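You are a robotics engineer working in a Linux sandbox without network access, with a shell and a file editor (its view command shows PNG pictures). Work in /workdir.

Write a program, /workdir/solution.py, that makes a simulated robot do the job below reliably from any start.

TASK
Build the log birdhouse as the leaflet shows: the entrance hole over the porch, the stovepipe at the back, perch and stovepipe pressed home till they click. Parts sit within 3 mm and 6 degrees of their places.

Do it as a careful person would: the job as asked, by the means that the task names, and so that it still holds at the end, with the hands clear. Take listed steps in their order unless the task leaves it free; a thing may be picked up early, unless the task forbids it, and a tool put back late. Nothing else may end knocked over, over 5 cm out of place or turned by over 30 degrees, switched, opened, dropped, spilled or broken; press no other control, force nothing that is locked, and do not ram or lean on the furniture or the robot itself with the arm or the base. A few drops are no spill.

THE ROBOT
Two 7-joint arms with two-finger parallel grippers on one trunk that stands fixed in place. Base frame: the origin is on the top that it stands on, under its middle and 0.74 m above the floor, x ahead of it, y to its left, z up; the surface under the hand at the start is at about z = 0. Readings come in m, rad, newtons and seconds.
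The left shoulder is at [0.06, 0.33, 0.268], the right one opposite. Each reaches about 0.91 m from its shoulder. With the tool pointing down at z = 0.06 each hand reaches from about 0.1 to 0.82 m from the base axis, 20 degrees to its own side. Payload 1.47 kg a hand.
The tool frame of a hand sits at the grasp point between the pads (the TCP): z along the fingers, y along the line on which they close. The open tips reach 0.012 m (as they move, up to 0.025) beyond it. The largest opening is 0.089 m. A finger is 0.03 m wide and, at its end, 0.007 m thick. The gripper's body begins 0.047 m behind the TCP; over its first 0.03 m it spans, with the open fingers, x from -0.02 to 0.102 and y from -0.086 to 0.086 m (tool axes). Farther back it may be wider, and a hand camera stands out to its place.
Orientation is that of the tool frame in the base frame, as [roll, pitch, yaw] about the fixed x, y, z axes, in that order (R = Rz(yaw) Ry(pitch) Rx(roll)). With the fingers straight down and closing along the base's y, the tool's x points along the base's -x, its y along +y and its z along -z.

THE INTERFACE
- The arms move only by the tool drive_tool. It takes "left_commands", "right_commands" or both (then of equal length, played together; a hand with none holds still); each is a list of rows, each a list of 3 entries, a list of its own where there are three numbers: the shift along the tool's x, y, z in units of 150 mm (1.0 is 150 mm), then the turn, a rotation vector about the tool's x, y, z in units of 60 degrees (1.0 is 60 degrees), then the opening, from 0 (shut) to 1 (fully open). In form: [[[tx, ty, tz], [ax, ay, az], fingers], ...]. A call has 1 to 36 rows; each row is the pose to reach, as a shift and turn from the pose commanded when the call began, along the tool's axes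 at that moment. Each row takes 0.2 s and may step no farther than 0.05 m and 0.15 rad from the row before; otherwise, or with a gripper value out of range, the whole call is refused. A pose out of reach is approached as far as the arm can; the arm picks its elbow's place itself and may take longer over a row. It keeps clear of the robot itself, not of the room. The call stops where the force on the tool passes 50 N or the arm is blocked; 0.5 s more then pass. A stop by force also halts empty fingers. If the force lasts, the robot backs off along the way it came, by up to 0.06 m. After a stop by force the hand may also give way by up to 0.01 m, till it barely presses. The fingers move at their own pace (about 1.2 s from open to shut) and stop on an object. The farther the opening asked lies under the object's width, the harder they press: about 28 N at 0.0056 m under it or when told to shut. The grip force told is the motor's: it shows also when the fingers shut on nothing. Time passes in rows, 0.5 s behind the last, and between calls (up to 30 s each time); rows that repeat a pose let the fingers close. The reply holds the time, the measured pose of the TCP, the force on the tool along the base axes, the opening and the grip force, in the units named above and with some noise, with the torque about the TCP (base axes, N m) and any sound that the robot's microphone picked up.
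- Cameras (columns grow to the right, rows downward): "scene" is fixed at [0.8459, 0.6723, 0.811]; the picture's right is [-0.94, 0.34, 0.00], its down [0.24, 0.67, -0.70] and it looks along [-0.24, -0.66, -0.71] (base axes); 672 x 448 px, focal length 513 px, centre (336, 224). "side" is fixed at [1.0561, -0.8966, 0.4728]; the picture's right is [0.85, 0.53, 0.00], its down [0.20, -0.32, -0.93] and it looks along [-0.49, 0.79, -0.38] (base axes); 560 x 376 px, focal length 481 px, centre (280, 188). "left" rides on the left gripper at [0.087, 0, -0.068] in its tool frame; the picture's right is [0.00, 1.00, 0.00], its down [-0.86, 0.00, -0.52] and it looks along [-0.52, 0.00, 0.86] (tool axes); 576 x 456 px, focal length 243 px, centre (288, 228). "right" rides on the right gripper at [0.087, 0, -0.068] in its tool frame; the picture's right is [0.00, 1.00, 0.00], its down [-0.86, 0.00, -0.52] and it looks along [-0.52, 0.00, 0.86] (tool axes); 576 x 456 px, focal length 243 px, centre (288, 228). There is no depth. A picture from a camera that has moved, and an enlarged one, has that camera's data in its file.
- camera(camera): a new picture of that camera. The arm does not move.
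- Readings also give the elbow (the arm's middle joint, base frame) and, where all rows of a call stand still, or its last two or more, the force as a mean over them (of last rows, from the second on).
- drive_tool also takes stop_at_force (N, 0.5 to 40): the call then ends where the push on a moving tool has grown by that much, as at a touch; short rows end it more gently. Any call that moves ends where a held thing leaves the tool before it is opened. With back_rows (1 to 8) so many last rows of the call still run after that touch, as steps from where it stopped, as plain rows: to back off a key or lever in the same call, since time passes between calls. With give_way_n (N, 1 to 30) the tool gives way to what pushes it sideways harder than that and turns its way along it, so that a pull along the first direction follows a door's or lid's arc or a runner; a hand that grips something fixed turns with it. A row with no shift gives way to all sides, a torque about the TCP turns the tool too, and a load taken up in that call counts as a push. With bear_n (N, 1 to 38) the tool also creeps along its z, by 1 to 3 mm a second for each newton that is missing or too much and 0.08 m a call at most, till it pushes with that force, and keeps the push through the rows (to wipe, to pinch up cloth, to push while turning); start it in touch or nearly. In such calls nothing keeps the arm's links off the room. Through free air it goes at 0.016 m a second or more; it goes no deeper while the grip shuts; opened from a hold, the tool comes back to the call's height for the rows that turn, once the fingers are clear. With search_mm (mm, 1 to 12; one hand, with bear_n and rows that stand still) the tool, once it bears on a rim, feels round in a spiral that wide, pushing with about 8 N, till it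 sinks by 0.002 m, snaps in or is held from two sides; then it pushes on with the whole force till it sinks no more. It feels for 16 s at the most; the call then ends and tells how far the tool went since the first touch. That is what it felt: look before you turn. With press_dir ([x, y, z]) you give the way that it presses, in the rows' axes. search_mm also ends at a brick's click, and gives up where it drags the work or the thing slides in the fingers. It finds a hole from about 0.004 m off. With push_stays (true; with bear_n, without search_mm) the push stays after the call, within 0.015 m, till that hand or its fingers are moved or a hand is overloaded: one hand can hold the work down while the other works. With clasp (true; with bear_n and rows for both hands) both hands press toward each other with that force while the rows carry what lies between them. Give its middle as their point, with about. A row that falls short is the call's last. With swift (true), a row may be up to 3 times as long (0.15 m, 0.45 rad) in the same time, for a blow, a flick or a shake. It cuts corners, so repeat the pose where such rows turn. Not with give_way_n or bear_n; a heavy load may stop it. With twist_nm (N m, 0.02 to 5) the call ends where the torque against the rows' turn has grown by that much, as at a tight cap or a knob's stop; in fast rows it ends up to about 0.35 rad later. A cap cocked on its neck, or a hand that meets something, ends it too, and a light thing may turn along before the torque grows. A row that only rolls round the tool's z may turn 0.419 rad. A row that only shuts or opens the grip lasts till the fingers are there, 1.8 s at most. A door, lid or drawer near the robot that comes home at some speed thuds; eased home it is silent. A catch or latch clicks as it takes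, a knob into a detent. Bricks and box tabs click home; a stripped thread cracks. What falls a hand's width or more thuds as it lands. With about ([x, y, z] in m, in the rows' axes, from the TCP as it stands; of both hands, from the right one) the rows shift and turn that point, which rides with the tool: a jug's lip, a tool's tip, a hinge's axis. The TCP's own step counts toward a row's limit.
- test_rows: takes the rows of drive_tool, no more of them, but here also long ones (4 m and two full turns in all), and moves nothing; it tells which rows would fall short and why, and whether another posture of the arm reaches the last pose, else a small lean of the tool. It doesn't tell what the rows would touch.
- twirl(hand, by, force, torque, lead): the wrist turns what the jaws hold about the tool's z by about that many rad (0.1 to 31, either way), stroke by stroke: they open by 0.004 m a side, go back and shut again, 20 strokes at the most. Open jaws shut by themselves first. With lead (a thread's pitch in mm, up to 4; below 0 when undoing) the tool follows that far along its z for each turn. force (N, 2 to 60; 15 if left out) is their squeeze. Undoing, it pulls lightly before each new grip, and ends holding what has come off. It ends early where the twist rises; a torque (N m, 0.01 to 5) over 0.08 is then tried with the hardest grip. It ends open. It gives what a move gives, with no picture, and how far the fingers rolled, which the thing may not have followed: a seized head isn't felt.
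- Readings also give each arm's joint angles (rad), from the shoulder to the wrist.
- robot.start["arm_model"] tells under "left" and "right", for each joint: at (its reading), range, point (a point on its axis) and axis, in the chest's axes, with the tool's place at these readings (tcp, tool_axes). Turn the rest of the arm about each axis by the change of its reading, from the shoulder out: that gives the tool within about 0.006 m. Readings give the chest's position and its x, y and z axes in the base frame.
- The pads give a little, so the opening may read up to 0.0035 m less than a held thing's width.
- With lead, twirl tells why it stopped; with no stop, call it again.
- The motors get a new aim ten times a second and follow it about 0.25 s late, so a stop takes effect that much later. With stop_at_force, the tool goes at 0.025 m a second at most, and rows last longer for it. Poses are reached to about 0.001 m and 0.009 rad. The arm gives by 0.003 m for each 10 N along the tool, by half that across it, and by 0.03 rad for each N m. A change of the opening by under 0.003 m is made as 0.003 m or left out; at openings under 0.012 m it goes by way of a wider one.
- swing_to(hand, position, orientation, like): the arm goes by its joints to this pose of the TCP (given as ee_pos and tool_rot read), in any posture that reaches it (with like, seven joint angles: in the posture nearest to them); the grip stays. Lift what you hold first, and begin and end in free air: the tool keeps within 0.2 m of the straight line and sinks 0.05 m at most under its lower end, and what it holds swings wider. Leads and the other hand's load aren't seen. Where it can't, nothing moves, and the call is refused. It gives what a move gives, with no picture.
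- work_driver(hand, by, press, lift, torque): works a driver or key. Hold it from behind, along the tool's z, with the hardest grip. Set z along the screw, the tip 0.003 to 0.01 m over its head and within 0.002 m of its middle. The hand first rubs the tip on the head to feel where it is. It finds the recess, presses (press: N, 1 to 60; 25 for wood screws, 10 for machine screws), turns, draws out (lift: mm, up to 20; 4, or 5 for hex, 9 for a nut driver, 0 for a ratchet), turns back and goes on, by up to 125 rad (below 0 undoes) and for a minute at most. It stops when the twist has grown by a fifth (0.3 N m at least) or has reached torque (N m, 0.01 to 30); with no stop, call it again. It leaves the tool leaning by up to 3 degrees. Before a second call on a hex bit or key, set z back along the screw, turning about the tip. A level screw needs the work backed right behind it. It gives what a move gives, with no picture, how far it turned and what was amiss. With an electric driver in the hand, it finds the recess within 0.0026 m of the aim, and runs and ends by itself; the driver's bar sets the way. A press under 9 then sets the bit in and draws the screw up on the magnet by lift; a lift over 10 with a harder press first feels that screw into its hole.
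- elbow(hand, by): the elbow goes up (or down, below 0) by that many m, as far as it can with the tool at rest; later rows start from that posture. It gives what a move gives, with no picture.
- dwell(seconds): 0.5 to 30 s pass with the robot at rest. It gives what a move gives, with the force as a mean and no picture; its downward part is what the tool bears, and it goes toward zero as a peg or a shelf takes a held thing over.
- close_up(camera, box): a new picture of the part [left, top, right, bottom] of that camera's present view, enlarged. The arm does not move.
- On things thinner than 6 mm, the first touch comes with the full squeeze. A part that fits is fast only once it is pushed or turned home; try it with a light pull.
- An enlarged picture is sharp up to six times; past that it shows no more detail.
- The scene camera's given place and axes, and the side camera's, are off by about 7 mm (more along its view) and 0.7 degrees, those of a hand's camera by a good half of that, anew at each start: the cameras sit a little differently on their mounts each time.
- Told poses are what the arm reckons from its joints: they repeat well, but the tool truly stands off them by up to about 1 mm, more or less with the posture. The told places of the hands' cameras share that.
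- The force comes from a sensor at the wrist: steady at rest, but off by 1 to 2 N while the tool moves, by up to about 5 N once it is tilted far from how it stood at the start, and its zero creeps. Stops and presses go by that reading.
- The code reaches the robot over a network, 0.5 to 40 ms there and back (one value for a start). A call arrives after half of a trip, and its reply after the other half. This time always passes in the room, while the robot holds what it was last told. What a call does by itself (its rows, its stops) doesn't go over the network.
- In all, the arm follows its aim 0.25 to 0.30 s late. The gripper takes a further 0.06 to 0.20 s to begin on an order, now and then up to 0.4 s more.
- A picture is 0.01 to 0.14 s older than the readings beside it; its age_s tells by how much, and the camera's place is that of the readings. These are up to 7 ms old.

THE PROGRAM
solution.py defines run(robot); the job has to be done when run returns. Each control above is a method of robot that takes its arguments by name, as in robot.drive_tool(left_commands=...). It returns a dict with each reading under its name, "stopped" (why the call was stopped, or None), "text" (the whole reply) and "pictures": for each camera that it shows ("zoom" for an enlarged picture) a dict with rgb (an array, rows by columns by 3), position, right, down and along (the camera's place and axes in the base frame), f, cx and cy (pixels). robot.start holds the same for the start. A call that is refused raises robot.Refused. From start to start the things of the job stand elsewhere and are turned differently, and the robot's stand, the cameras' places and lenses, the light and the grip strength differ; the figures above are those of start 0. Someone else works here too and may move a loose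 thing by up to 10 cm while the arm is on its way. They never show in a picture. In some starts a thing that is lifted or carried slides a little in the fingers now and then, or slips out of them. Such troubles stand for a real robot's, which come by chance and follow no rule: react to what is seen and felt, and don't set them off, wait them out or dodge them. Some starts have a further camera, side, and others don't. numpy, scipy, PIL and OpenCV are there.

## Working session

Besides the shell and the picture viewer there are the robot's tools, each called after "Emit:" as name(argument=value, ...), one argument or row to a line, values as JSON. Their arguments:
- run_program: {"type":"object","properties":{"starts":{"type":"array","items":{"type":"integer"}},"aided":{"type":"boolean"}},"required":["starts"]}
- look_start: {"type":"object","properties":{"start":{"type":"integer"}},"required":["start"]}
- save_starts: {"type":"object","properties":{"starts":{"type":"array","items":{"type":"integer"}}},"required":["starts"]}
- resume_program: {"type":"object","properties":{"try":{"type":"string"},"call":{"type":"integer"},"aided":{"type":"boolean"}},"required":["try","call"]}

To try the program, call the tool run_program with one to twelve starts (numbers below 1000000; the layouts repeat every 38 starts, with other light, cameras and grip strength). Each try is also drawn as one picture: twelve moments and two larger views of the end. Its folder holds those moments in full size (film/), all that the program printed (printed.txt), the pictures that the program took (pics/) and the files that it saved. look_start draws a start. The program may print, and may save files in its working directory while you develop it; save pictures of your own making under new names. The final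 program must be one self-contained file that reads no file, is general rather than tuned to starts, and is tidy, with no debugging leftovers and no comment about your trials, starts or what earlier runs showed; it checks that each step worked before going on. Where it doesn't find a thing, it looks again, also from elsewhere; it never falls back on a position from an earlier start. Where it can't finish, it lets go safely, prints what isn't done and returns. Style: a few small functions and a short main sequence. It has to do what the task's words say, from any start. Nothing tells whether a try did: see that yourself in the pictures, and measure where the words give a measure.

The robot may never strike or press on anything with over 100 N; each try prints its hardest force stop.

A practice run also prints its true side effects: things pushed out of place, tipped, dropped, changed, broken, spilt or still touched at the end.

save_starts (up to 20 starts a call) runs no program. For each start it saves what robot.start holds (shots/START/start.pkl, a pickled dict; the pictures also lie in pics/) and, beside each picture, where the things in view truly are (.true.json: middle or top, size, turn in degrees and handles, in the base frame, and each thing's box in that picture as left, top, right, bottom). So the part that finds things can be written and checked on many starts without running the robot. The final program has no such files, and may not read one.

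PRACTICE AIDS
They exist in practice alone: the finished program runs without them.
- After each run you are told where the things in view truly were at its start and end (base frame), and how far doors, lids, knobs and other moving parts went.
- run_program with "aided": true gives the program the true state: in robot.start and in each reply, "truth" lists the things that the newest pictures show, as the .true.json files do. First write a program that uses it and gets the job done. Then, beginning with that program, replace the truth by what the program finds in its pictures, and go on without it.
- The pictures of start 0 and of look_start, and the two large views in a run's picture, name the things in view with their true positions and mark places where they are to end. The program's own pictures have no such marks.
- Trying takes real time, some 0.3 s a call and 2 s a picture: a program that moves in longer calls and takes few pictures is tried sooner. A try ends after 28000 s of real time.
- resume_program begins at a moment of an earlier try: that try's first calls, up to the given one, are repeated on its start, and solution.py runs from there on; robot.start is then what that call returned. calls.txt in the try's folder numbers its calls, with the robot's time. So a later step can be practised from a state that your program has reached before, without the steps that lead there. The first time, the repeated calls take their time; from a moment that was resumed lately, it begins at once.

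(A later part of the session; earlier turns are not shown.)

```bash
cd /workdir && cat src/b_zsearch.py src/b_zzfind.py src/e_bench.py; cat dev/log.py; cat lg.sh
```

```text
# ---------------------------------------------------------------- searching pictures for parts

def hues(rgb):
    """Redness, yellowness and brightness."""
    red, green, blue = np.moveaxis(np.log(rgb + 12), -1, 0)
    return np.stack([red - green, green - blue, green], -1)


def level(xs, ys, z):
    return np.stack(np.broadcast_arrays(xs[:, None], ys[None], float(z)), -1)


def board_colour(views):
    """The commonest hues in the middle of the table."""
    middle = level(np.arange(380, 700, 5), np.arange(-400, 400, 5), 10)
    return np.median(np.concatenate([hues(pixels(v.rgb, v.project(middle)))[v.shows(middle)] for v in views]), 0)


@functools.lru_cache(24)
def tints(view):
    """How well each pixel fits each material, judged against the colour of the board."""
    red, yellow, light = np.moveaxis(hues(view.rgb) - view.arm.board_colour.astype(np.float32), -1, 0)
    bark, green = ramp(red, 0.06, 0.18), ramp(-red, 0.14, 0.24)
    return {'bark': bark, 'green': green, 'dark': ramp(-light, 0.5, 1.0),
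            'plank': ramp(yellow - red, 0.03, 0.14) * (1 - green),
            'pale': ramp(light + yellow, -0.1, 0.5) * (1 - bark) * (1 - green),
            'spot': ramp(cv2.morphologyEx(light, cv2.MORPH_BLACKHAT, np.ones((11, 11))), 0.2, 0.6),
            'steel': ramp(-yellow - 0.25 * light, 0.1, 0.22) * ramp(red, 0.08, 0.02) * (1 - green)}


# Patches on and beside each part, mirrored in y: material, height over the table, weight, range of x, range of y.
PATCHES = {
    'base': [('bark', z, 0.15, (x - 3, x + 3), (45, 51)) for x in (-PIN, PIN) for z in (25, 45)]
            + [('dark', 20, 0.6, (97, 103), (0, 3)), ('bark', 20, -1, (70, 120), (8, 70)),
               ('bark', 20, -1, (-35, 35), (0, 70)), ('green', 20, -1, (-70, 120), (0, 70))],
    'leaflet': [('green', 0, -0.5, (-12, -2), (0, 208)), ('green', 0, 0.5, (2, 12), (0, 208)),
                ('green', 0, -0.3, (-40, -2), (185, 208)), ('green', 0, 0.3, (-40, 0), (214, 240))],
    'roof': [('bark', 94, 0.6, (-80, 80), (0, 6)), ('green', 50, 0.4, (-74, 74), (28, 50)),
             ('bark', 94, -0.5, (-100, 100), (18, 30)), ('bark', 94, -0.15, (90, 100), (0, 6)),
             ('bark', 94, -0.15, (-100, -90), (0, 6))],
    'gable': [('plank', 40, 0.4, (-54, 54), (0, 4)), ('plank', 70, 0.4, (-18, 18), (0, 4)),
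              ('bark', 18, 0.4, (-68, 68), (6, 11)), ('plank', 70, -0.3, (30, 70), (0, 4)),
              ('plank', 70, -0.3, (-70, -30), (0, 4)), ('bark', 18, -0.25, (75, 83), (0, 8)),
              ('bark', 18, -0.25, (-83, -75), (0, 8))],
    'log': [('spot', 20, 0.25, (x - 2, x + 2), (0, 2)) for x in (-PIN, PIN)] + [('bark', 17, 1, (-68, 68), (0, 8)), ('bark', 17, -0.5, (-68, 68), (14, 19)),
            ('bark', 17, -0.3, (75, 83), (0, 8)), ('bark', 17, -0.3, (-83, -75), (0, 8))],
    'sill': [('spot', 14, 0.25, (x - 2, x + 2), (0, 2)) for x in (-PIN, PIN)] + [('pale', 14, 1.4, (-68, 68), (0, 8)), ('pale', 10, -0.8, (-68, 68), (13, 17)),
             ('pale', 12, -0.3, (73, 80), (0, 8)), ('pale', 12, -0.3, (-80, -73), (0, 8))],
    'perch': [('bark', 18, 0.8, (-4, 68), (0, 5)), ('bark', 19, 0.2, (63, 70), (6, 10)),
              ('bark', 18, -0.6, (-10, 55), (10, 14)), ('bark', 18, -0.15, (74, 80), (0, 8)),
              ('bark', 18, -0.15, (-20, -13), (0, 6))],
    'stovepipe': [('steel', 17, 1.2, (1, 31), (0, 6)), ('steel', 17, -0.6, (-10, 42), (14, 22)),
                  ('steel', 17, -0.4, (-14, -5), (0, 10)), ('steel', 17, -0.4, (40, 49), (0, 10))],
}
RESTING = {'base': 20, 'leaflet': 0, 'roof': 9, 'gable': 19.5, 'log': 18, 'sill': 9, 'perch': 17, 'stovepipe': 17}
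YAWS = {'base': range(0, 360, 4), 'leaflet': range(-40, 41, 2), 'roof': range(0, 180, 5), 'gable': range(0, 180, 5),
        'log': range(0, 180, 5), 'sill': range(0, 180, 5), 'perch': range(0, 360, 10), 'stovepipe': range(0, 360, 15)}
TABLE = ((280, 750), (-570, 545))


def spots(kind, views, area):
    """The poses on the table, likeliest first, at which the views show the part's colours."""
    reach = max(abs(v) for patch in PATCHES[kind] for v in patch[3] + patch[4]) + 40
    xs, ys = (np.arange(low - reach, high + reach, 2.0) for low, high in area)
    maps = {}
    for z in {patch[1] for patch in PATCHES[kind]}:
        cells = level(xs, ys, z)
        looks = [(v, v.project(cells), v.shows(cells, 0) * norm(cells - v.camera[:3, 3], axis=-1) ** -4) for v in views]
        for tint in {patch[0] for patch in PATCHES[kind] if patch[1] == z}:
            total = sum(pixels(tints(v)[tint], places) * weight for v, places, weight in looks)
            maps[tint, z] = np.float32(total / (sum(weight for _, _, weight in looks) + 1e-12))
    best, best_yaw = np.full((len(xs), len(ys)), -9.0), np.zeros((len(xs), len(ys)))
    half = int(reach / 2)
    for yaw in YAWS[kind]:
        stencils = {key: np.zeros((2 * half + 1, 2 * half + 1), np.float32) for key in maps}
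        for tint, z, weight, along, across in PATCHES[kind]:
            patch = level(np.arange(*along) + 0.5, np.arange(*across) + 0.5, 0).reshape(-1, 3)
            cells = np.rint(carry(turn('z', yaw), np.r_[patch, patch * (1, -1, 1)]) / 2).astype(int) + half
            np.add.at(stencils[tint, z], (cells[:, 0], cells[:, 1]), weight / len(cells))
        score = sum(cv2.filter2D(maps[key], -1, stencils[key], borderType=cv2.BORDER_CONSTANT) for key in maps)
        best_yaw[score > best] = yaw
        best = np.maximum(best, score)
    peaks = (best == cv2.dilate(best, np.ones((11, 11)))) & (best > 0.15)
    rows, columns = np.nonzero(peaks[half:-half, half:-half])
    found = sorted(zip(rows + half, columns + half), key=lambda cell: -best[cell])
    return [(best[i, j], shift(xs[i], ys[j], RESTING[kind]) @ turn('z', best_yaw[i, j])) for i, j in found]


# How far each part may be from its first guess, along and about its own axes, and the ways that it may lie.
SPREAD = {'base': (6, 6, 0.1, 0.1, 0.1, 3), 'leaflet': (4, 4, 0.1, 0.1, 0.1, 3), 'roof': (6, 6, 5, 3, 3, 5),
          'gable': (5, 5, 4, 2, 2, 5), 'log': (5, 5, 5, 15, 3, 5), 'sill': (5, 5, 4, 10, 3, 5),
          'perch': (5, 5, 4, 0.01, 3, 8), 'stovepipe': (5, 5, 4, 0.01, 5, 15)}
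LIES = {'log': [turn('x', roll) for roll in (0, 45, 90, -45)], 'roof': [np.eye(4), turn('z', 180)],
        'gable': [shift(y=y) for y in (-5, 0, 5)], 'perch': [turn('y', -2.7)],
        'stovepipe': [shift(16) @ turn('z', yaw) @ turn('y', -7.4) @ shift(-16) for yaw in (0, 180)]}


def fit(kind, guess, views):
    """The part's pose near the guess that agrees best with the views."""
    poses = [align(SHAPES[kind], guess @ lie, views, SPREAD[kind]) for lie in LIES.get(kind, [np.eye(4)])]
    return max(poses, key=lambda pose: evidence(SHAPES[kind], pose, views))


def footprint(part):
    return cv2.convexHull(np.float32(carry(part.pose, np.concatenate([corners for corners, _ in part.shape]))[:, :2]))


def overlaps(part, others):
    own = footprint(part)
    return any(cv2.intersectConvexConvex(own, its)[0] > 0.35 * min(cv2.contourArea(own), cv2.contourArea(its))
               for its in map(footprint, others))


def best_views(views, point, count=4):
    """The nearest views that show the point."""
    showing = [view for view in views if view.shows(point[None], 30)[0]]
    return sorted(showing, key=lambda view: norm(view.camera[:3, 3] - point))[:count]


def search(kinds, views, known, area=TABLE):
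    """Parts of the listed kinds, other than the known ones, as far as the views show them."""
    for view in views:
        view.cover(known)
    trials, found, kinds = [], [], list(kinds)
    for kind in dict.fromkeys(kinds):
        fresh = (spot for spot in spots(kind, views, area) if not overlaps(Part(kind, spot[1]), known))
        for likeness, guess in itertools.islice(fresh, kinds.count(kind) + 14):
            near = best_views(views, guess[:3, 3])
            pose = fit(kind, guess, near)
            trials.append((likeness, support(SHAPES[kind], pose, near), Part(kind, pose)))
    for _, agreement, part in sorted(trials, key=lambda trial: -trial[0] - trial[1]):
        if part.kind in kinds and agreement > 0.55 and not overlaps(part, known + found):
            found.append(part)
            kinds.remove(part.kind)
    return found


# ---------------------------------------------------------------- the workbench

KIT = ['roof', 'gable', 'gable'] + ['log'] * 12 + ['sill', 'sill', 'perch', 'stovepipe']
LOOKOUTS = [(440, 400), (640, 400), (640, 190), (440, 190), (440, -190), (640, -190), (640, -400), (440, -400)]
# The height of each part's origin over what it lies on, and its pitch there.
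LYING = {'roof': (0.7, 0), 'gable': (10.8, 0), 'log': (10.8, 0), 'sill': (0, 0), 'perch': (7.9, -2.7),
         'stovepipe': (8.05, -7.4)}


class Bench:
    """What the robot knows of the table, and its ways of moving and looking there."""

    def __init__(self, robot):
        self.arms, self.refusal = [Arm(robot, name) for name in ('left', 'right')], robot.Refused
        self.base, self.fixed, self.parts, self.lost, self.failed = None, [], [], [], []
        self.floor, self.working, self.handling = np.zeros(CELLS, np.float32), None, None

    def others(self, part=None):
        return self.fixed + [other for other in self.parts if other is not part]

    def loose(self):
        return [part for part in self.parts if not part.placed]

    def clutter(self, *leaving):
        return Clutter(self.floor, [part for part in self.others() if part not in leaving], self.failed)

    def bed(self, kind):
        """The part from which this kind's seat is reckoned."""
        return next(part for part in self.parts if part.kind == 'roof') if kind == 'stovepipe' else self.base

    def missing(self):
        return list((Counter(KIT) - Counter(part.kind for part in self.parts)).elements())

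    def lose(self, part):
        self.parts.remove(part)
        self.lost.append(part.pose[:2, 3])

    # Moving.

    def skyline(self, load):
        """The height to keep over. It allows for loose parts that have been shifted, and for any not yet found."""
        standing = widen(np.maximum(self.floor, relief(self.others(load))), 28)
        loose = widen(relief([part for part in self.loose() if part is not load]), 110)
        return np.maximum(np.maximum(standing, loose), 110 if self.missing() else 32) + 10

    def travel(self, arm, goal, move=None, opening=None):
        """Takes the hand, and the part that it moves, over everything to the goal or to right above it."""
        if self.working not in (None, arm):
            self.park()
        self.working, points = arm, hand_skin(10, 88 if arm.gap > 40 else 40)
        if move:
            points = np.r_[points, carry(inv(move.grasp), part_skin(move.part.kind, 5))]
        stops, joints = arm.route(goal, points, self.skyline(move and move.part))
        if stops[0, 2, 3] > arm.aim[2, 3] + 1:
            arm.slide(stops[0])
        for stop, like in zip(stops[1:], joints[1:]):
            arm.swing(stop, like)
        arm.move([arm.aim], opening, rest=1)

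    def park(self):
        if self.working:
            self.travel(self.working, self.working.parking)
        self.working = None

    # Looking.

    def look(self, target, distance, bearings, elevation=68, arms=None):
        """A picture of the target from the handiest of these bearings; None if the hands can get to none."""
        poses = np.array([viewpoint(target, distance, bearing, elevation) for bearing in bearings])
        choices = []
        for arm in arms or self.arms:
            joints, strain = arm.postures(poses)
            effort = strain + 0.2 * np.abs(joints - arm.joints).max(1) + (arm is not self.working) / 2
            choices += [(cost - arm.side * target[1] / 150, arm, pose) for cost, pose in zip(effort, poses) if cost < 6]
        if not choices:
            return None
        _, arm, pose = min(choices, key=lambda choice: choice[0])
        self.travel(arm, pose)
        return arm.picture()

    def scan(self, targets, bearing):
        views = [self.look((x, y, 0), 310, [np.sign(y) * bearing], 85)
                 or self.look((x, y, 0), 310, range(0, 360, 45), 75) for x, y in targets]
        return [view for view in views if view]

    def find_missing(self, views=()):
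        """Looks where parts were last seen, then over the whole table from several sides, till all are found."""
        rounds = [([(x + k, y) for x, y in self.lost for k in (-50, 50)], 90)] + [(LOOKOUTS, b) for b in (-90, 0, 150)]
        views, self.lost = list(views), []
        for targets, bearing in rounds:
            views += self.scan(targets, bearing)
            self.doubt(views)
            for kinds in views and (('roof', 'gable', 'log'), ('sill', 'perch', 'stovepipe')):
                found = search([kind for kind in self.missing() if kind in kinds], views, self.others())
                self.parts += found
                for part in found:
                    self.refine(part, best_views(views, part.pose[:3, 3]))
            if not self.missing():
                break
        self.lost = []

    def doubt(self, views):
        """Gives up as lost the loose parts that are plainly not where they were."""
        for view in views:
            view.cover(self.others())
        for part in self.loose():
            near = [view for view in best_views(views, part.pose[:3, 3], 3)
                    if view.camera[2, 3] > 0.7 * norm(view.camera[:3, 3] - part.pose[:3, 3])]
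            if near and len(marks(part.shape, part.pose, near)) >= 40:
                pose = align(part.shape, part.pose, near, np.multiply(SPREAD[part.kind], 0.25))
                if support(part.shape, pose, near) < 0.4:
                    self.lose(part)

    def lying(self, part, x, y, yaw):
        """The pose in which the part would lie flat at this place."""
        height, pitch = LYING[part.kind]
        return shift(x, y, self.floor[cells_of(np.array([x, y]))] + height) @ turn('z', yaw) @ turn('y', pitch)

    def refine(self, part, views):
        """Measures a loose part afresh, as lying flat if the views allow that. Returns whether it is there."""
        for view in views:
            view.cover(self.others(part))
        shape, rolls = part.shape, part.kind == 'log'
        free = align(shape, part.pose, views, np.multiply(SPREAD[part.kind], 0.3), (10, 6, 4, 3, 2))
        flat = self.lying(part, *free[:2, 3], np.degrees(np.arctan2(free[1, 0], free[0, 0])))
        lies = [align(shape, flat, views, (3, 3, 0.3, 0.1, 0.1, 3))]
        lies += [align(shape, flat @ turn('x', angle), views, (3, 3, 0.3, 8, 0.1, 3))
                 for angle in (roll(free), 30, 60, 90, -60, -30) if rolls]
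        scores = [evidence(shape, pose, views) for pose in lies]
        scores[:2] = [score + share * (30 + abs(score)) for score, share in zip(scores, (0.15, 0.08))]
        flat = lies[np.argmax(scores)]
        even = np.ptp(self.floor[cells_of(carry(flat, part_skin(part.kind, 9) * (1, 0.1 if rolls else 1, 1)))]) < 1
        part.pose = max((support(shape, flat, views) + (0.25 if even else 0.03), 1, flat),
                        (support(shape, free, views), 0, free))[2]
        if rolls:
            part.pose = unrolled(part.pose) @ turn('x', roll(part.pose))
        return support(shape, part.pose, views) > 0.5

    def side_views(self, part):
        """Slanting pictures of both faces of a gable or of the roof."""
        yaw = np.degrees(np.arctan2(part.pose[1, 0], part.pose[0, 0]))
        views = [self.look(part.pose[:3, 3] + (0, 0, 50), 230, [yaw + side + k for k in (0, 20, -20)], 52)
                 for side in (90, -90)]
        views = [view for view in views if view]
        if not (views and self.refine(part, views)):
            self.lose(part)
            raise Trouble(f'the {part.kind} is not where it was')
        return views


def rim_support(gable, views):
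    """How clearly the views show an entrance hole in the gable."""
    return max(support([ENTRANCE[int(carry(inv(gable.pose), view.camera[None, :3, 3])[0, 1] > 0)]], gable.pose, [view])
               for view in views)


def find_base(bench):
    """The base's pose, roughly."""
    for y, bearing in ((0, 90), (0, -90), (80, 0), (-80, 180)):
        view = bench.look((490, y, 40), 240, [bearing], 72, bench.arms[:1])
        if view:
            view.arm.board_colour = board_colour([view])
            for base in search(['base'], [view], [], ((380, 580), (-160, 160))):
                if support(base.shape, base.pose, [view]) > 0.75:
                    return base.pose
    raise Trouble('the base was not found')


def calibrate(bench, arm, base):
    """Finds how the hand's camera sits from pictures of the base's pins. Returns the base's pose and the pictures."""
    shape, views, zooms = SHAPES['base'], [], []
    for bearing in (90, 0, -90, 180):
        view = bench.look(carry(base, np.array([[20, 0, 35]]))[0], 215, [arm.side * bearing], arms=[arm])
        if view:
            views.append(view)
            zooms.append(arm.close_up(view, carry(base, box((-55, 108), (-55, 55), (0, 85)))))

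    def scene(values):
        return [(view, view.tool @ LENS @ twist(values[:6]), shape, base @ twist(values[6:])) for view in zooms]

    base = align(shape, base, views, SPREAD['base'], (10, 8, 6))
    values = settle(scene, (4, 4, 5, 0.6, 0.6, 0.6, 5, 5, 0.1, 0.1, 0.1, 2), (24, 16, 10, 6, 4, 3, 2, 2))
    arm.lens, base = LENS @ twist(values[:6]), base @ twist(values[6:])
    if len(zooms) < 3 or support(shape, base, zooms) < 0.6:
        raise Trouble(f'the {arm.name} camera could not be calibrated')
    return base, views


def get_to_know(bench):
    """Finds the base, calibrates both cameras on it, and finds the leaflet and the parts."""
    for arm in bench.arms[::-1]:
        bench.working = arm
        bench.park()
    base, views = find_base(bench), []
    for arm, lookouts in zip(bench.arms, (LOOKOUTS[3::-1], LOOKOUTS[4:])):
        base, own = calibrate(bench, arm, base)
        bench.base = bench.base or Part('base', base)
        arm.shift_by(bench.base.pose[:3, 3] - base[:3, 3])
        own += bench.scan(lookouts, 90)
        arm.board_colour = board_colour(own)
        views += own
    for view in views:
        view.cover([])
    leaflet = Part('leaflet', fit('leaflet', spots('leaflet', views, ((220, 380), (-150, 150)))[0][1], views))
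    bench.floor, bench.fixed = ground(bench.base), [bench.base, leaflet]
    for arm in bench.arms:
        arm.leaflet_top = carry(leaflet.pose, leaflet.shape[0][0][2:4])
    bench.find_missing(views)
import os,time,traceback,pickle
np.set_printoptions(precision=1,suppress=True,linewidth=170)
_S={'n':0,'clock':0,'calls':0,'t0':time.time()}
_F=open('log.txt','w')
def _p(*a): print('%4d %4.0fs'%(_S['calls'],_S['clock']),*a,flush=True,file=_F)
def _draw(v,items,tag):
    im=v.rgb[...,::-1].astype(np.uint8).copy()
    for sh,T in items:
        for a in outline(v,sh,T):
            for p in a[2]: cv2.circle(im,tuple(np.round(p*16).astype(int).tolist()),9,(255,255,0),-1,cv2.LINE_AA,4)
    cv2.imwrite('d%04d_%s.jpg'%(_S['calls'],tag),im)
class _Rec:
    def __init__(s,robot): s.r=robot;s.start=robot.start;s.Refused=robot.Refused
    def __getattr__(s,k):
        def f(**kw):
            _S['calls']+=1;r=getattr(s.r,k)(**kw);_S['calls']-=1;_S['calls']+=1;_S['clock']=r.get('clock',_S['clock'])
            for key in r:
                if 'leant' in key: _p('   !!',key,r['left_joint angles' if 'left' in key else 'right_joint angles']);_S['leant']=_S.get('leant',0)+1
                if 'heard' in key: _p('   !!',key,r[key])
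            if k in('swing_to','drive_tool') and 'bench' in _S and _S['bench'].working:
                a=_S['bench'].working;q=np.array(r[a.name+'_joint angles']);rm=a.room(a.chain(q[None])[2])[0]
                if rm<1.08: _p('   room %.2f'%rm,q.tolist())
                if k=='swing_to' and np.abs(q-kw['like']).max()>.5: _p('   unlike',q.tolist(),np.round(kw['like'],2).tolist())
            if r.get('stopped') and 'as much as was asked' not in r['stopped']: _p('   stop:',r['stopped'][11:75])
            if k=='drive_tool' and 'out of reach' in r['text']: _p('   text:',' | '.join(l for l in r['text'].split('\n') if not l.startswith(('left_','right_','chest','clock')))[:500])
            return r
        return f
def _wrap(owner,name,after):
    get=(lambda:owner[name]) if isinstance(owner,dict) else (lambda:getattr(owner,name))
    f=get()
    def g(*a,**k):
        pre=after(None,None,*a,**k)
        try: r=f(*a,**k)
        except Trouble as e:
            after(pre or (),e,*a,**k);raise
        after(pre or (),r,*a,**k);return r
    owner.__setitem__(name,g) if isinstance(owner,dict) else setattr(owner,name,g)
def _pic(pre,r,arm):
    if pre is not None: _S['view']=r;_S.setdefault('views',[]).append((_S['calls'],arm.name,r.told,r.gap))
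def _refine(pre,r,b,part,views):
    if pre is None: return (part.pose,)
    if _S.get('quiet'): return
    _p(' refine',part.kind,r,'sup %.2f'%support(part.shape,part.pose,views),untwist(inv(pre[0])@part.pose),'z %.1f roll %.0f'%(part.pose[2,3],roll(part.pose)));_draw(views[-1],[(part.shape,part.pose)],'refine')
def _mg(pre,r,move,*a):
    if pre is None: return (move.grasp,)
    if move.final and r is None and norm(move.part.pose[:2,3]-move.goal[:2,3])<6:
        B=_S['bench'].bed(move.part.kind);v=_S['view'];v.cover([p for p in _S['bench'].parts if p.placed and p is not B]+[move.part])
        T=align(B.shape,B.pose,[v],(1.5,1.5,.1,.1,.1,.5),(4,3,2));_p('  bed',(T-B.pose)[:2,3],len(marks(B.shape,T,[v])),'%.2f'%support(B.shape,T,[v]));v.cover([])
    v=_S['view'];_p(' inhand',r,'gap %.1f'%move.arm.gap,'sup %.2f'%support(move.part.shape,move.part.pose,[v]),'slip',untwist(pre[0]@inv(move.grasp)),'vs goal',untwist(inv(move.goal)@move.part.pose));_draw(v,[(move.part.shape,move.part.pose)],'hand')
def _feel(pre,r,arm,goal,*a,**k):
    if pre is not None: _p(' feel',a,'short %.1f'%r if not isinstance(r,Trouble) else r,arm.tool[:3,3]-goal[:3,3],'F',arm.force)
def _fetch(pre,r,b,m):
    if pre is None:
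        T=m.part.pose@m.grasp;U=m.goal@m.grasp
        _p('FETCH' if m.final else 'DETOUR',m.part.kind,m.arm.name,'cost %.1f'%m.cost,'at',m.part.pose[:3,3],'to',m.goal[:3,3],'tilt %.0f/%.0f'%(np.degrees(np.arccos(np.clip(-T[2,2],-1,1))),np.degrees(np.arccos(np.clip(-U[2,2],-1,1)))),'G',m.grasp[:3,3],'open',m.opening,'real %.0f'%(time.time()-_S['t0']))
    else: _p(' fetched',r,'gap %.1f'%m.arm.gap,'q3 %.2f'%m.arm.joints[2])
def _lose(pre,r,b,part):
    if pre is None: _p('LOSE',part.kind,part.pose[:3,3]);_draw(_S['view'],[(part.shape,part.pose)],'lose')
def _fm(pre,r,b,*a):
    _S['quiet']=pre is None
    if pre is not None: _p('FOUND; missing',b.missing(),[(p.kind[:2],*p.pose[:3,3].round().astype(int).tolist(),round(roll(p.pose))) for p in b.parts if p not in pre])
    else: return list(b.parts)
def _rim(pre,r,g,views):
    if pre is not None: _p(' rim %.2f'%r,g.pose[:2,3])
def _install(pre,r,b,*a):
    if pre is None:
        _S['bench']=b
        pickle.dump(dict(base=b.base.pose,fixed=[(p.kind,p.pose) for p in b.fixed],parts=[(p.kind,p.pose,p.placed) for p in b.parts],working=b.working and b.working.name,
            arms={x.name:(x.lens,x.offset,x.board_colour,x.aim,x.opening,x.gap) for x in b.arms},views=_S['views']),open('state%04d.pkl'%_S['calls'],'wb'))
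        _p('STEP',a[0]);_S['views']=_S['views'][-40:]
def _cs(pre,r,b,part):
    if pre is None: return (part.pose,)
    v=_S['view']
    if isinstance(r,Trouble): r=part.pose
    _p(' seat',untwist(inv(pre[0])@r),'sup %.2f'%support(part.shape,r,[v]));_draw(v,[(part.shape,r)],'seat')
def print(*a,_print=print,**k):
    if not k: _p('PRINT',*a)
    _print(*a,**k)
def _sl(pre,r,arm,goal,*a,**k):
    if pre is not None and TRACK: _p('  slide',arm.tool[:3,3]-goal[:3,3],untwist(arm.tool@inv(goal))[3:])
def _pr(pre,r,arm,*a,**k):
    if pre is not None: _p(' press',a,r,arm.tool[:3,3],arm.force)
TRACK=0
_wrap(Arm,'slide',_sl);_wrap(Arm,'press',_pr)
_G=globals();_wrap(_G,'check_seat',_cs)
_wrap(Arm,'picture',_pic);_wrap(Bench,'refine',_refine);_wrap(_G,'measure_grasp',_mg);_wrap(Arm,'feel',_feel);_wrap(_G,'fetch',_fetch);_wrap(Bench,'lose',_lose);_wrap(Bench,'find_missing',_fm);_wrap(_G,'rim_support',_rim);_wrap(_G,'install',_install)
_run=run
def run(robot):
    try: _run(_Rec(robot))
    except Exception: traceback.print_exc(file=_F);print(traceback.format_exc()[-100:])
    print('END real %.0f'%(time.time()-_S['t0']),'leant',_S.get('leant',0))
#!/bin/bash
# brief view of a try's log
for d in "$@"; do echo "== $d"; grep -v "^ *File\|^    [ a-z~^]*[a-z~^]\|Traceback" $d/log.txt | grep "DETOUR\|PRINT\|LOSE\|!!\|stop\|text\|FOUND; missing \['\|room\|unlike\|press\|rim\|Error" | cut -c1-170 | uniq -f2 | head -${N:-30}; done
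```

```bash
cd /workdir && awk '/STEP roof/{f=1} f' runs/022_start3/log.txt | cut -c1-200 | head -90; ls runs/022_start3 | head -5
```

```text
 708 1018s STEP roof
 716 1030s  refine roof True sup 0.88 [ 0.2  0.5 -0.9 -0.5  0.2 -0. ] z 7.6 roll -2
 716 1030s FETCH roof left cost 0.4 at [435.5 462.5   7.5] to [465.1  51.1  96.8] tilt 5/0 G [ 0.   0.  99.9] open 26 real 1625
 719 1035s  refine roof True sup 0.95 [ 0.1  0.8 -0.1  0.5  0.2  0.1] z 7.3 roll -2
 721 1036s  refine roof True sup 0.94 [-0.3 -0.3  0.   0.1  0.   0. ] z 7.4 roll -1
 722 1038s  feel (6,) short 0.0 [ 0.2 -0.1  0.1] F [-0.1  0.3 -0.5]
 723 1039s  feel (4, 1) short 0.0 [-0.4 -0.3  0.1] F [-0.2  0.1 -0.6]
 726 1042s  inhand None gap 15.9 sup 0.96 slip [ 0.2  0.   0.2  0.   0.  -0.1] vs goal [-31.6 411.3 -77.2  -5.2   1.8 103.3]
 726 1042s  fetched None gap 15.9 q3 -0.97
 728 1045s    stop: ft hand): the held thing left the tool; the commanded pose is no
 728 1045s PRINT roof: the left arm was stopped (stopped (left hand): the held thing left the tool; the commanded pose is now the measured one)
 728 1045s LOSE roof [485.  398.4 107.4]
 736 1054s FOUND; missing [] [('ro', 450, 440, 8, 0)]
 742 1064s  refine roof True sup 0.89 [-0.1  0.1  1.2 -0.3  0.1 -0.2] z 8.8 roll -0
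 742 1064s FETCH roof left cost 0.3 at [450.4 439.4   8.3] to [465.1  51.1  96.8] tilt 0/0 G [ 0.   0.  99.9] open 26 real 1656
 745 1067s  refine roof True sup 0.96 [ 0.3 -0.2 -0.3  0.3  0.2  0.1] z 8.0 roll 0
 746 1069s  feel (6,) short 0.0 [0.5 0.5 0.3] F [ 0.1  0.3 -0.3]
 747 1071s  feel (4, 1) short 0.0 [0.2 0.2 0.3] F [-0.3  0.3 -0.5]
 750 1074s  inhand None gap 15.9 sup 0.93 slip [-0.6  0.3  0.4  0.2  0.5 -0.2] vs goal [-14.6 388.7 -76.4  -0.2   0.3  91.1]
 750 1074s  fetched None gap 15.9 q3 -0.75
 755 1079s   bed [0. 0.] 0 0.00
 755 1079s  inhand None gap 15.9 sup 0.94 slip [-0.2 -0.3 -5.3 -0.2  0.1  0.1] vs goal [-0.2 -0.4 76.5 -0.4  0.1 -0. ]
 757 1081s   bed [0. 0.] 0 0.00
 757 1081s  inhand None gap 15.9 sup 0.95 slip [ 0.  -0.  -0.2 -0.  -0.   0. ] vs goal [-0.1  0.3 19.8  0.1  0.2 -0.1]
 759 1083s  feel (8,) short 0.0 [ 0.2  0.2 -0.6] F [ 0.   0.3 -1.4]
 760 1086s  feel (4, 1) short 3.6 [0.2 0.4 3.5] F [-0.3  0.6 -0.3]
 763 1088s  seat [-0.1  0.1 -0.2  0.   0.6 -0.6] sup 0.95
 763 1088s STEP stovepipe
 763 1088s FETCH stovepipe left cost 7.6 at [658.2 404.9  16.9] to [411.   51.7 190.1] tilt 29/55 G [18.  -4.  22.6] open 26 real 1702
 767 1097s  refine stovepipe True sup 0.70 [-1.  -0.1  0.2 -0.  -0.   0. ] z 17.0 roll 0
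 769 1098s  refine stovepipe True sup 0.72 [-0.5 -0.   0.1 -0.   0.  -0.5] z 17.0 roll 0
 771 1101s  feel (6,) short 0.0 [ 0.1  0.5 -0.4] F [-0.8  0.5 -0.8]
 772 1103s  feel (4, 1) short 0.0 [0.2 0.  0.3] F [-0.3  0.4 -0.5]
 775 1106s  inhand None gap 14.8 sup 0.10 slip [-0.  0.  0.  0.  0.  0.] vs goal [-157.9 -181.7 -393.5   70.4   65.2   62.5]
 775 1106s  fetched None gap 14.8 q3 -0.62
 780 1112s   bed [ 0.1 -0.1] 224 0.88
 780 1112s  inhand None gap 14.8 sup 0.23 slip [ 0.5  0.   0.   0.  -0.1 -0. ] vs goal [50.  -0.6  1.3 -0.   0.  -0.1]
 782 1113s   bed [-0.1  0.1] 231 0.71
 782 1113s  inhand None gap 14.8 sup 0.35 slip [-1.6  0.2 -0.8 -0.   0.3  0.1] vs goal [12.3  1.  -0.7 -0.1  0.3 -0.1]
 785 1119s  feel (6, 1) short 4.1 [0.5 0.5 4. ] F [-0.3  0.3  0.1]
 795 1128s LOSE stovepipe [411.   52.  186.5]
 795 1128s  seat [ 0.4  0.3 -0.   0.  -0.1  0.2] sup 0.11
 795 1128s PRINT stovepipe: the stovepipe is not in its place
 801 1135s FOUND; missing [] [('st', 458, 242, 17, 0)]
 801 1135s DETOUR stovepipe left cost 8.7 at [457.7 242.   17.1] to [460. 240.  17.] tilt 18/18 G [10.9 -0.  20.6] open 26 real 1881
 805 1168s  refine stovepipe True sup 0.60 [-1.2 -0.3 -0.  -0.1 -0.  -0.8] z 16.9 roll 0
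 807 1170s  refine stovepipe True sup 0.90 [-0.6  0.3  0.1  0.1  0.   0.5] z 17.0 roll 0
 808 1172s  feel (6,) short 0.0 [ 0.2 -0.4 -0.2] F [-0.4  0.3 -0.7]
 809 1174s  feel (4, 1) short 0.0 [ 0.2 -0.6  0.1] F [-0.5  0.4 -0.5]
 812 1177s  inhand None gap 14.8 sup 0.17 slip [-0.6 -0.  -0.2  0.   0.1 -0. ] vs goal [   4.5    2.9   10.8  -21.3    0.1 -163. ]
 812 1177s  fetched None gap 14.8 q3 -0.12
 816 1184s  inhand None gap 14.8 sup 0.30 slip [-0.1 -0.  -0.1  0.   0.  -0. ] vs goal [ 6.2 -0.2 39.7 -0.1  0.1 -0.1]
 818 1186s  inhand None gap 14.8 sup 0.26 slip [-0.1 -0.  -0.1  0.   0.  -0. ] vs goal [ 2.3  0.5 19.9  0.   0.1  0.3]
 820 1189s  feel (8,) short 0.0 [-0.5  0.4  0.2] F [-0.5  0.3 -0.4]
 821 1191s  feel (4, 1) short 1.8 [0.  0.1 1.8] F [-0.3  0.4 -0.1]
 823 1194s FETCH stovepipe left cost 6.9 at [460. 240.  17.] to [411.   51.7 190.1] tilt 29/55 G [18.   4.  22.6] open 26 real 1940
 827 1206s  refine stovepipe True sup 0.88 [ 0.8  0.1 -1.5  0.   0.7  0.3] z 15.6 roll -0
 829 1207s  refine stovepipe True sup 0.88 [-0.2  0.  -0.3  0.  -0.2 -0.2] z 15.3 roll -0
 830 1209s  feel (6,) short 0.0 [-0.1  0.  -0.5] F [-0.3  0.3 -0.3]
 831 1211s  feel (4, 1) short 0.0 [0.5 0.4 0.9] F [0.3 1.3 2. ]
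 834 1214s  inhand None gap 15.7 sup 0.56 slip [-0.1 -0.  -0.1  0.  -0.1  0. ] vs goal [-163.    81.8  178.3  109.6   34.1   97. ]
 834 1214s  fetched None gap 15.7 q3 -0.61
 838 1220s   bed [ 0.4 -1. ] 204 0.79
 838 1220s  inhand None gap 15.1 sup 0.49 slip [ 0.2 -0.1 -0.2  0.   0.2 -0. ] vs goal [24.1 -0.1  0.8 -0.   0.3  0.1]
 840 1222s   bed [ 0.5 -1.1] 216 0.81
 840 1222s  inhand None gap 15.1 sup 0.52 slip [-0. -0. -0.  0.  0. -0.] vs goal [14.2 -0.3 -0.2 -0.   0.  -0.3]
 843 1228s  feel (6, 1) short 0.0 [ 0.1 -0.2  0.2] F [-0.6  0.6 -0.3]
 846 1230s  seat [ 0.5 -1.8  0.4 -0.  -0.4 -0.4] sup 0.81
 851 1241s  feel (4, 1) short 5.0 [ 0.3 -0.7  4.9] F [-0.7  0.6  0.4]
 852 1243s  press (12,) None [412.1  50.6 247. ] [-2.6  1.8 11.9]
 853 1246s  press (20,) None [413.6  49.7 245.9] [-2.5  1.6 20.3]
 854 1249s  press (28,) None [413.6  49.  246. ] [-3.7  2.9 27.8]
 855 1252s  press (38,) None [414.3  48.8 245.9] [-6.8  4.6 37.2]
 856 1253s PRINT stovepipe: the stovepipe did not click
 857 1253s  seat [-0.5 -0.4 -0.3  0.   0.1 -0.1] sup 0.70
 861 1260s  feel (4, 1) short 5.4 [ 0.4 -0.4  5.3] F [-0.7  0.5  0.2]
 862 1263s  press (12,) None [412.6  50.2 247.2] [-1.8  0.9 12.8]
 863 1266s  press (20,) None [413.5  48.7 247. ] [-1.7  0.7 19.8]
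 864 1268s  press (28,) None [414.4  48.3 246.5] [-3.3  1.8 29. ]
 865 1271s  press (38,) None [415.3  48.1 246.5] [-5.3  3.9 38. ]
 866 1272s PRINT stovepipe: the stovepipe did not click
 867 1272s  seat [-0.5 -0.6 -0.5  0.  -0.  -0. ] sup 0.72
 871 1279s  feel (4, 1) short 5.3 [ 0.1 -0.5  5.2] F [-0.5  0.4  0.4]
 872 1282s  press (12,) None [412.   50.8 247.1] [-1.8  1.5 11.9]
 873 1285s  press (20,) None [414.   49.3 246.5] [-1.5  0.9 19.9]
 874 1288s  press (28,) None [414.1  48.3 246.4] [-3.2  2.  29. ]
 875 1290s  press (38,) None [415.   48.1 246.4] [-5.2  3.5 37.8]
 876 1292s PRINT stovepipe: the stovepipe did not click
 877 1292s  seat [-0.7 -0.8 -1.   0.   0.1 -0.2] sup 0.75
 881 1299s  feel (4, 1) short 5.6 [ 0.3 -0.6  5.5] F [-0.7  0.8  0.5]
calls.txt
d0073_refine.jpg
d0075_refine.jpg
d0080_hand.jpg
d0084_hand.jpg
```

```bash
cd /workdir && for s in 15 2 4; do echo == $s; awk '/STEP stovepipe/{f=1} f' runs/022_start$s/log.txt | grep -v refine | cut -c1-170 | tail -14; done; ls runs/022_start3 | tail -30; ls runs/022_start3/film; cat runs/022_start3/printed.txt | tail -5
```

```text
== 15
 731 1056s   bed [-0.2  0.4] 221 0.84
 731 1056s  inhand None gap 14.7 sup 0.46 slip [ 0.   0.  -0.   0.   0.1  0. ] vs goal [13.4  0.8  0.2  0.   0.   0. ]
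 734 1060s  feel (6, 1) short 7.8 [0.4 0.  7.8] F [0.3 0.1 0.8]
 736 1064s  feel (6, 1) short 7.6 [-0.1 -0.5  7.6] F [ 0.2 -0.1  1.3]
 738 1068s  feel (6, 1) short 7.8 [-0.6  0.3  7.8] F [0.5 0.2 1.7]
 740 1071s  feel (6, 1) short 8.1 [1.2 0.1 8. ] F [ 0.  -0.2  1.6]
 742 1075s  feel (6, 1) short 7.8 [-0.7  0.5  7.8] F [0.4 0.3 1.4]
 744 1079s  feel (6, 1) short 0.0 [-0.4 -0.1  0.1] F [0.4 0.1 0.6]
 747 1081s  seat [ 0.1  0.4  0.8  0.  -0.3 -0. ] sup 0.77
 752 1092s  feel (4, 1) short 5.5 [0.1 0.6 5.5] F [0.  0.2 1.8]
 753 1095s  press (12,) None [411.3   1.1 247.5] [-0.9 -0.8 12. ]
 754 1098s    !! heard snap
 754 1098s  press (20,) None [411.4   1.1 246.2] [-2.3 -3.4 20.1]
 758 1103s PRINT END real 2044 leant 0
== 2
 892 1229s  feel (4, 1) short 0.0 [ 1.4  0.5 -0.5] F [-0.6 -0.2  0.3]
 895 1232s  inhand None gap 15.1 sup 0.31 slip [-0.4  0.  -0.1 -0.   0.1 -0. ] vs goal [-161.    34.   205.8   -9.4   82.4   -8.9]
 895 1232s  fetched None gap 15.1 q3 -0.03
 900 1237s   bed [0.7 1. ] 213 0.94
 900 1237s  inhand None gap 15.1 sup 0.33 slip [-0.  -0.1 -0.   0.   0.  -0. ] vs goal [28.3 -0.2  1.8 -0.2  0.2 -0. ]
 902 1239s   bed [0.8 1.3] 216 0.90
 902 1239s  inhand None gap 15.1 sup 0.32 slip [-0.2  0.  -0.1 -0.   0.  -0. ] vs goal [13.2 -0.2 -0.6  0.3  0.3 -0. ]
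 905 1244s  feel (6, 1) short 0.0 [0.4 0.7 0. ] F [-0.4 -0.4 -0.2]
 908 1246s  seat [ 0.9  0.  -0.1  0.  -0.2 -0.1] sup 0.93
 913 1256s  feel (4, 1) short 5.4 [ 0.4 -0.5  5.3] F [-0.3 -0.4  0.7]
 914 1259s  press (12,) None [410.2 -50.8 246.6] [-1.8  0.3 11.6]
 915 1262s    !! heard snap
 915 1262s  press (20,) None [411.1 -51.9 245.5] [-4.   2.7 19.9]
 919 1267s PRINT END real 2118 leant 0
== 4
 685  969s  feel (6,) short 0.0 [-0.3  0.2  0.8] F [0.5 0.  0.2]
 686  971s  feel (4, 1) short 0.0 [-0.4  0.3  0.3] F [0.6 0.1 0.1]
 689  974s  inhand None gap 14.9 sup 0.66 slip [-3.3  0.4 -2.5  0.  -0.3 -0.1] vs goal [-161.2   99.8  422.5   69.3   65.5   59.8]
 689  974s  fetched None gap 14.9 q3 -0.37
 694  980s   bed [ 1.4 -0.4] 196 0.83
 694  980s  inhand None gap 14.9 sup 0.62 slip [ 0.1 -0.  -0.1  0.  -0.  -0. ] vs goal [19.4 -1.2 -0.5 -0.2 -0.2  0.1]
 696  981s   bed [ 1.4 -0.6] 206 0.77
 696  981s  inhand None gap 14.9 sup 0.63 slip [ 0. -0. -0.  0. -0.  0.] vs goal [14.1 -0.4 -0.   0.3  0.2 -0.2]
 699  986s  feel (6, 1) short 0.0 [ 0.4 -0.2 -0.1] F [0.8 0.1 0.2]
 702  989s  seat [ 0.4 -1.3  0.2 -0.  -0.4 -0.4] sup 0.82
 707  998s  feel (4, 1) short 6.7 [ 0.2 -0.4  6.7] F [0.8 0.1 1.1]
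 708 1001s    !! heard snap
 708 1001s  press (12,) None [410.3 -51.9 247. ] [-1.2  1.5 12. ]
 712 1007s PRINT END real 1706 leant 0
d0936_seat.jpg
d0952_seat.jpg
d0968_seat.jpg
d0984_lose.jpg
d0984_seat.jpg
film
film.png
log.txt
pics
printed.txt
solution.py
state0068.pkl
state0101.pkl
state0127.pkl
state0178.pkl
state0203.pkl
state0232.pkl
state0257.pkl
state0282.pkl
state0307.pkl
state0334.pkl
state0362.pkl
state0386.pkl
state0412.pkl
state0439.pkl
state0464.pkl
state0491.pkl
state0683.pkl
state0708.pkl
state0763.pkl
00_0s.png
01_42s.png
02_123s.png
03_173s.png
04_240s.png
05_370s.png
06_508s.png
07_776s.png
08_919s.png
09_1074s.png
10_1324s.png
11_1477s.png
stovepipe: the stovepipe did not click
stovepipe: the stovepipe did not click
stovepipe: the stovepipe is not in its place
Stopped: the stovepipe could not be put in. Not put in: stovepipe.
END real 4035 leant 0
```

```bash
cd /workdir && cat crop.py; ls runs/022_start3/*.png runs/022_start3/pics | tail -25; grep -n "^84[0-9]\|^85[0-9]" runs/022_start3/calls.txt | cut -c1-200
```

```text
import cv2,sys,numpy as np
# crop.py cols x0 y0 x1 y1 scale files...
c,x0,y0,x1,y1=map(int,sys.argv[1:6]);k=float(sys.argv[6]);ims=[]
for f in sys.argv[7:]:
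    im=cv2.resize(cv2.imread(f)[y0:y1,x0:x1],None,fx=k,fy=k,interpolation=cv2.INTER_CUBIC);ims.append(cv2.putText(im,f.split('/')[-2][-7:]+' '+f.split('/')[-1][:10],(3,14),0,.5,(0,0,255),2))
ims+=[ims[0]*0]*(-len(ims)%c);cv2.imwrite('/tmp/m.png',cv2.vconcat([cv2.hconcat(ims[i:i+c]) for i in range(0,len(ims),c)]))
896_left.png
902_left.json
902_left.png
913_left.json
913_left.png
924_left.json
924_left.png
934_left.json
934_left.png
944_left.json
944_left.png
955_left.json
955_left.png
965_left.json
965_left.png
968_left.json
968_left.png
978_left.json
978_left.png
981_left.json
981_left.png
992_left.json
992_left.png
995_left.json
995_left.png
840:840 1222.0 s camera
841:841 1223.6 s drive_tool
842:842 1224.5 s drive_tool
843:843 1227.8 s drive_tool
844:844 1228.7 s drive_tool
845:845 1229.9 s drive_tool
846:846 1230.0 s camera
847:847 1231.2 s drive_tool
848:848 1234.2 s swing_to
849:849 1235.6 s drive_tool
850:850 1236.8 s drive_tool
851:851 1240.6 s drive_tool
852:852 1243.4 s drive_tool
853:853 1246.2 s drive_tool
854:854 1248.9 s drive_tool
855:855 1251.7 s drive_tool
856:856 1252.9 s drive_tool
857:857 1252.9 s camera
858:858 1254.0 s swing_to
859:859 1255.0 s drive_tool
```

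```bash
cd /workdir && ls runs/022_start3/pics | grep png | tail -14 | tr '\n' ' '; python3 crop.py 3 140 100 440 400 1.5 runs/022_start3/d0846_seat.jpg runs/022_start3/d0857_seat.jpg runs/022_start3/d0984_seat.jpg runs/022_start15/d0747_seat.jpg runs/022_start2/d0908_seat.jpg runs/022_start4/d0702_seat.jpg; awk '/STEP stovepipe/{f=1} f' runs/022_start3/log.txt | grep "feel\|press (38\|seat" | tail -32 | cut -c1-120
```

```text
894_left.png 896_left.png 902_left.png 913_left.png 924_left.png 934_left.png 944_left.png 955_left.png 965_left.png 968_left.png 978_left.png 981_left.png 992_left.png 995_left.png  855 1252s  press (38,) None [414.3  48.8 245.9] [-6.8  4.6 37.2]
 857 1253s  seat [-0.5 -0.4 -0.3  0.   0.1 -0.1] sup 0.70
 861 1260s  feel (4, 1) short 5.4 [ 0.4 -0.4  5.3] F [-0.7  0.5  0.2]
 865 1271s  press (38,) None [415.3  48.1 246.5] [-5.3  3.9 38. ]
 867 1272s  seat [-0.5 -0.6 -0.5  0.  -0.  -0. ] sup 0.72
 871 1279s  feel (4, 1) short 5.3 [ 0.1 -0.5  5.2] F [-0.5  0.4  0.4]
 875 1290s  press (38,) None [415.   48.1 246.4] [-5.2  3.5 37.8]
 877 1292s  seat [-0.7 -0.8 -1.   0.   0.1 -0.2] sup 0.75
 881 1299s  feel (4, 1) short 5.6 [ 0.3 -0.6  5.5] F [-0.7  0.8  0.5]
 885 1310s  press (38,) None [415.9  48.1 246.6] [-5.7  4.3 37.9]
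 887 1311s  seat [-1.  -0.7 -1.5 -0.   0.3 -0.2] sup 0.82
 891 1318s  feel (4, 1) short 5.3 [ 0.4 -0.2  5.3] F [-0.5  0.5  0.5]
 895 1329s  press (38,) None [415.7  47.7 246.3] [-5.8  4.  38. ]
 897 1330s  seat [-1.  -0.5 -1.5  0.   0.3 -0.2] sup 0.80
 901 1337s  feel (4, 1) short 5.8 [ 0.  -0.4  5.8] F [-0.3  0.3  0.4]
 905 1348s  press (38,) None [415.5  48.1 246.8] [-5.   3.6 37.6]
 910 1352s  seat [-1.2 -0.9 -1.8  0.   0.3 -0.2] sup 0.45
 914 1360s  feel (4, 1) short 5.3 [ 0.4 -0.2  5.3] F [-0.4  0.4  0.5]
 918 1371s  press (38,) None [415.6  48.1 246.4] [-5.5  3.9 37.6]
 923 1374s  seat [-0.8 -1.  -1.4 -0.   0.2 -0.6] sup 0.45
 927 1382s  feel (4, 1) short 5.5 [ 0.3 -0.5  5.5] F [-0.5  0.6  0.6]
 931 1393s  press (38,) None [415.6  47.8 246.4] [-5.3  3.4 37.8]
 936 1397s  seat [-1.2 -1.2 -1.4 -0.   0.3 -0.7] sup 0.42
 940 1404s  feel (4, 1) short 5.5 [ 0.5 -0.4  5.5] F [-0.6  0.4  0.3]
 944 1415s  press (38,) None [415.7  47.7 246.3] [-6.4  5.  39.4]
 952 1422s  seat [-1.  -1.5 -2.2  0.   0.4 -0.8] sup 0.44
 956 1429s  feel (4, 1) short 5.6 [ 0.2 -0.2  5.6] F [-0.2  0.   0.5]
 960 1440s  press (38,) None [415.6  48.3 246.4] [-5.4  3.9 37.8]
 968 1447s  seat [-1.1 -1.2 -1.6  0.   0.5 -0.6] sup 0.28
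 972 1455s  feel (4, 1) short 5.7 [ 0.4 -0.4  5.7] F [-0.5  0.4  0.3]
 976 1466s  press (38,) None [415.4  48.3 246.5] [-6.5  5.  39.3]
 984 1472s  seat [-0.6 -0.9 -1.2  0.   0.4 -0.4] sup 0.26
```

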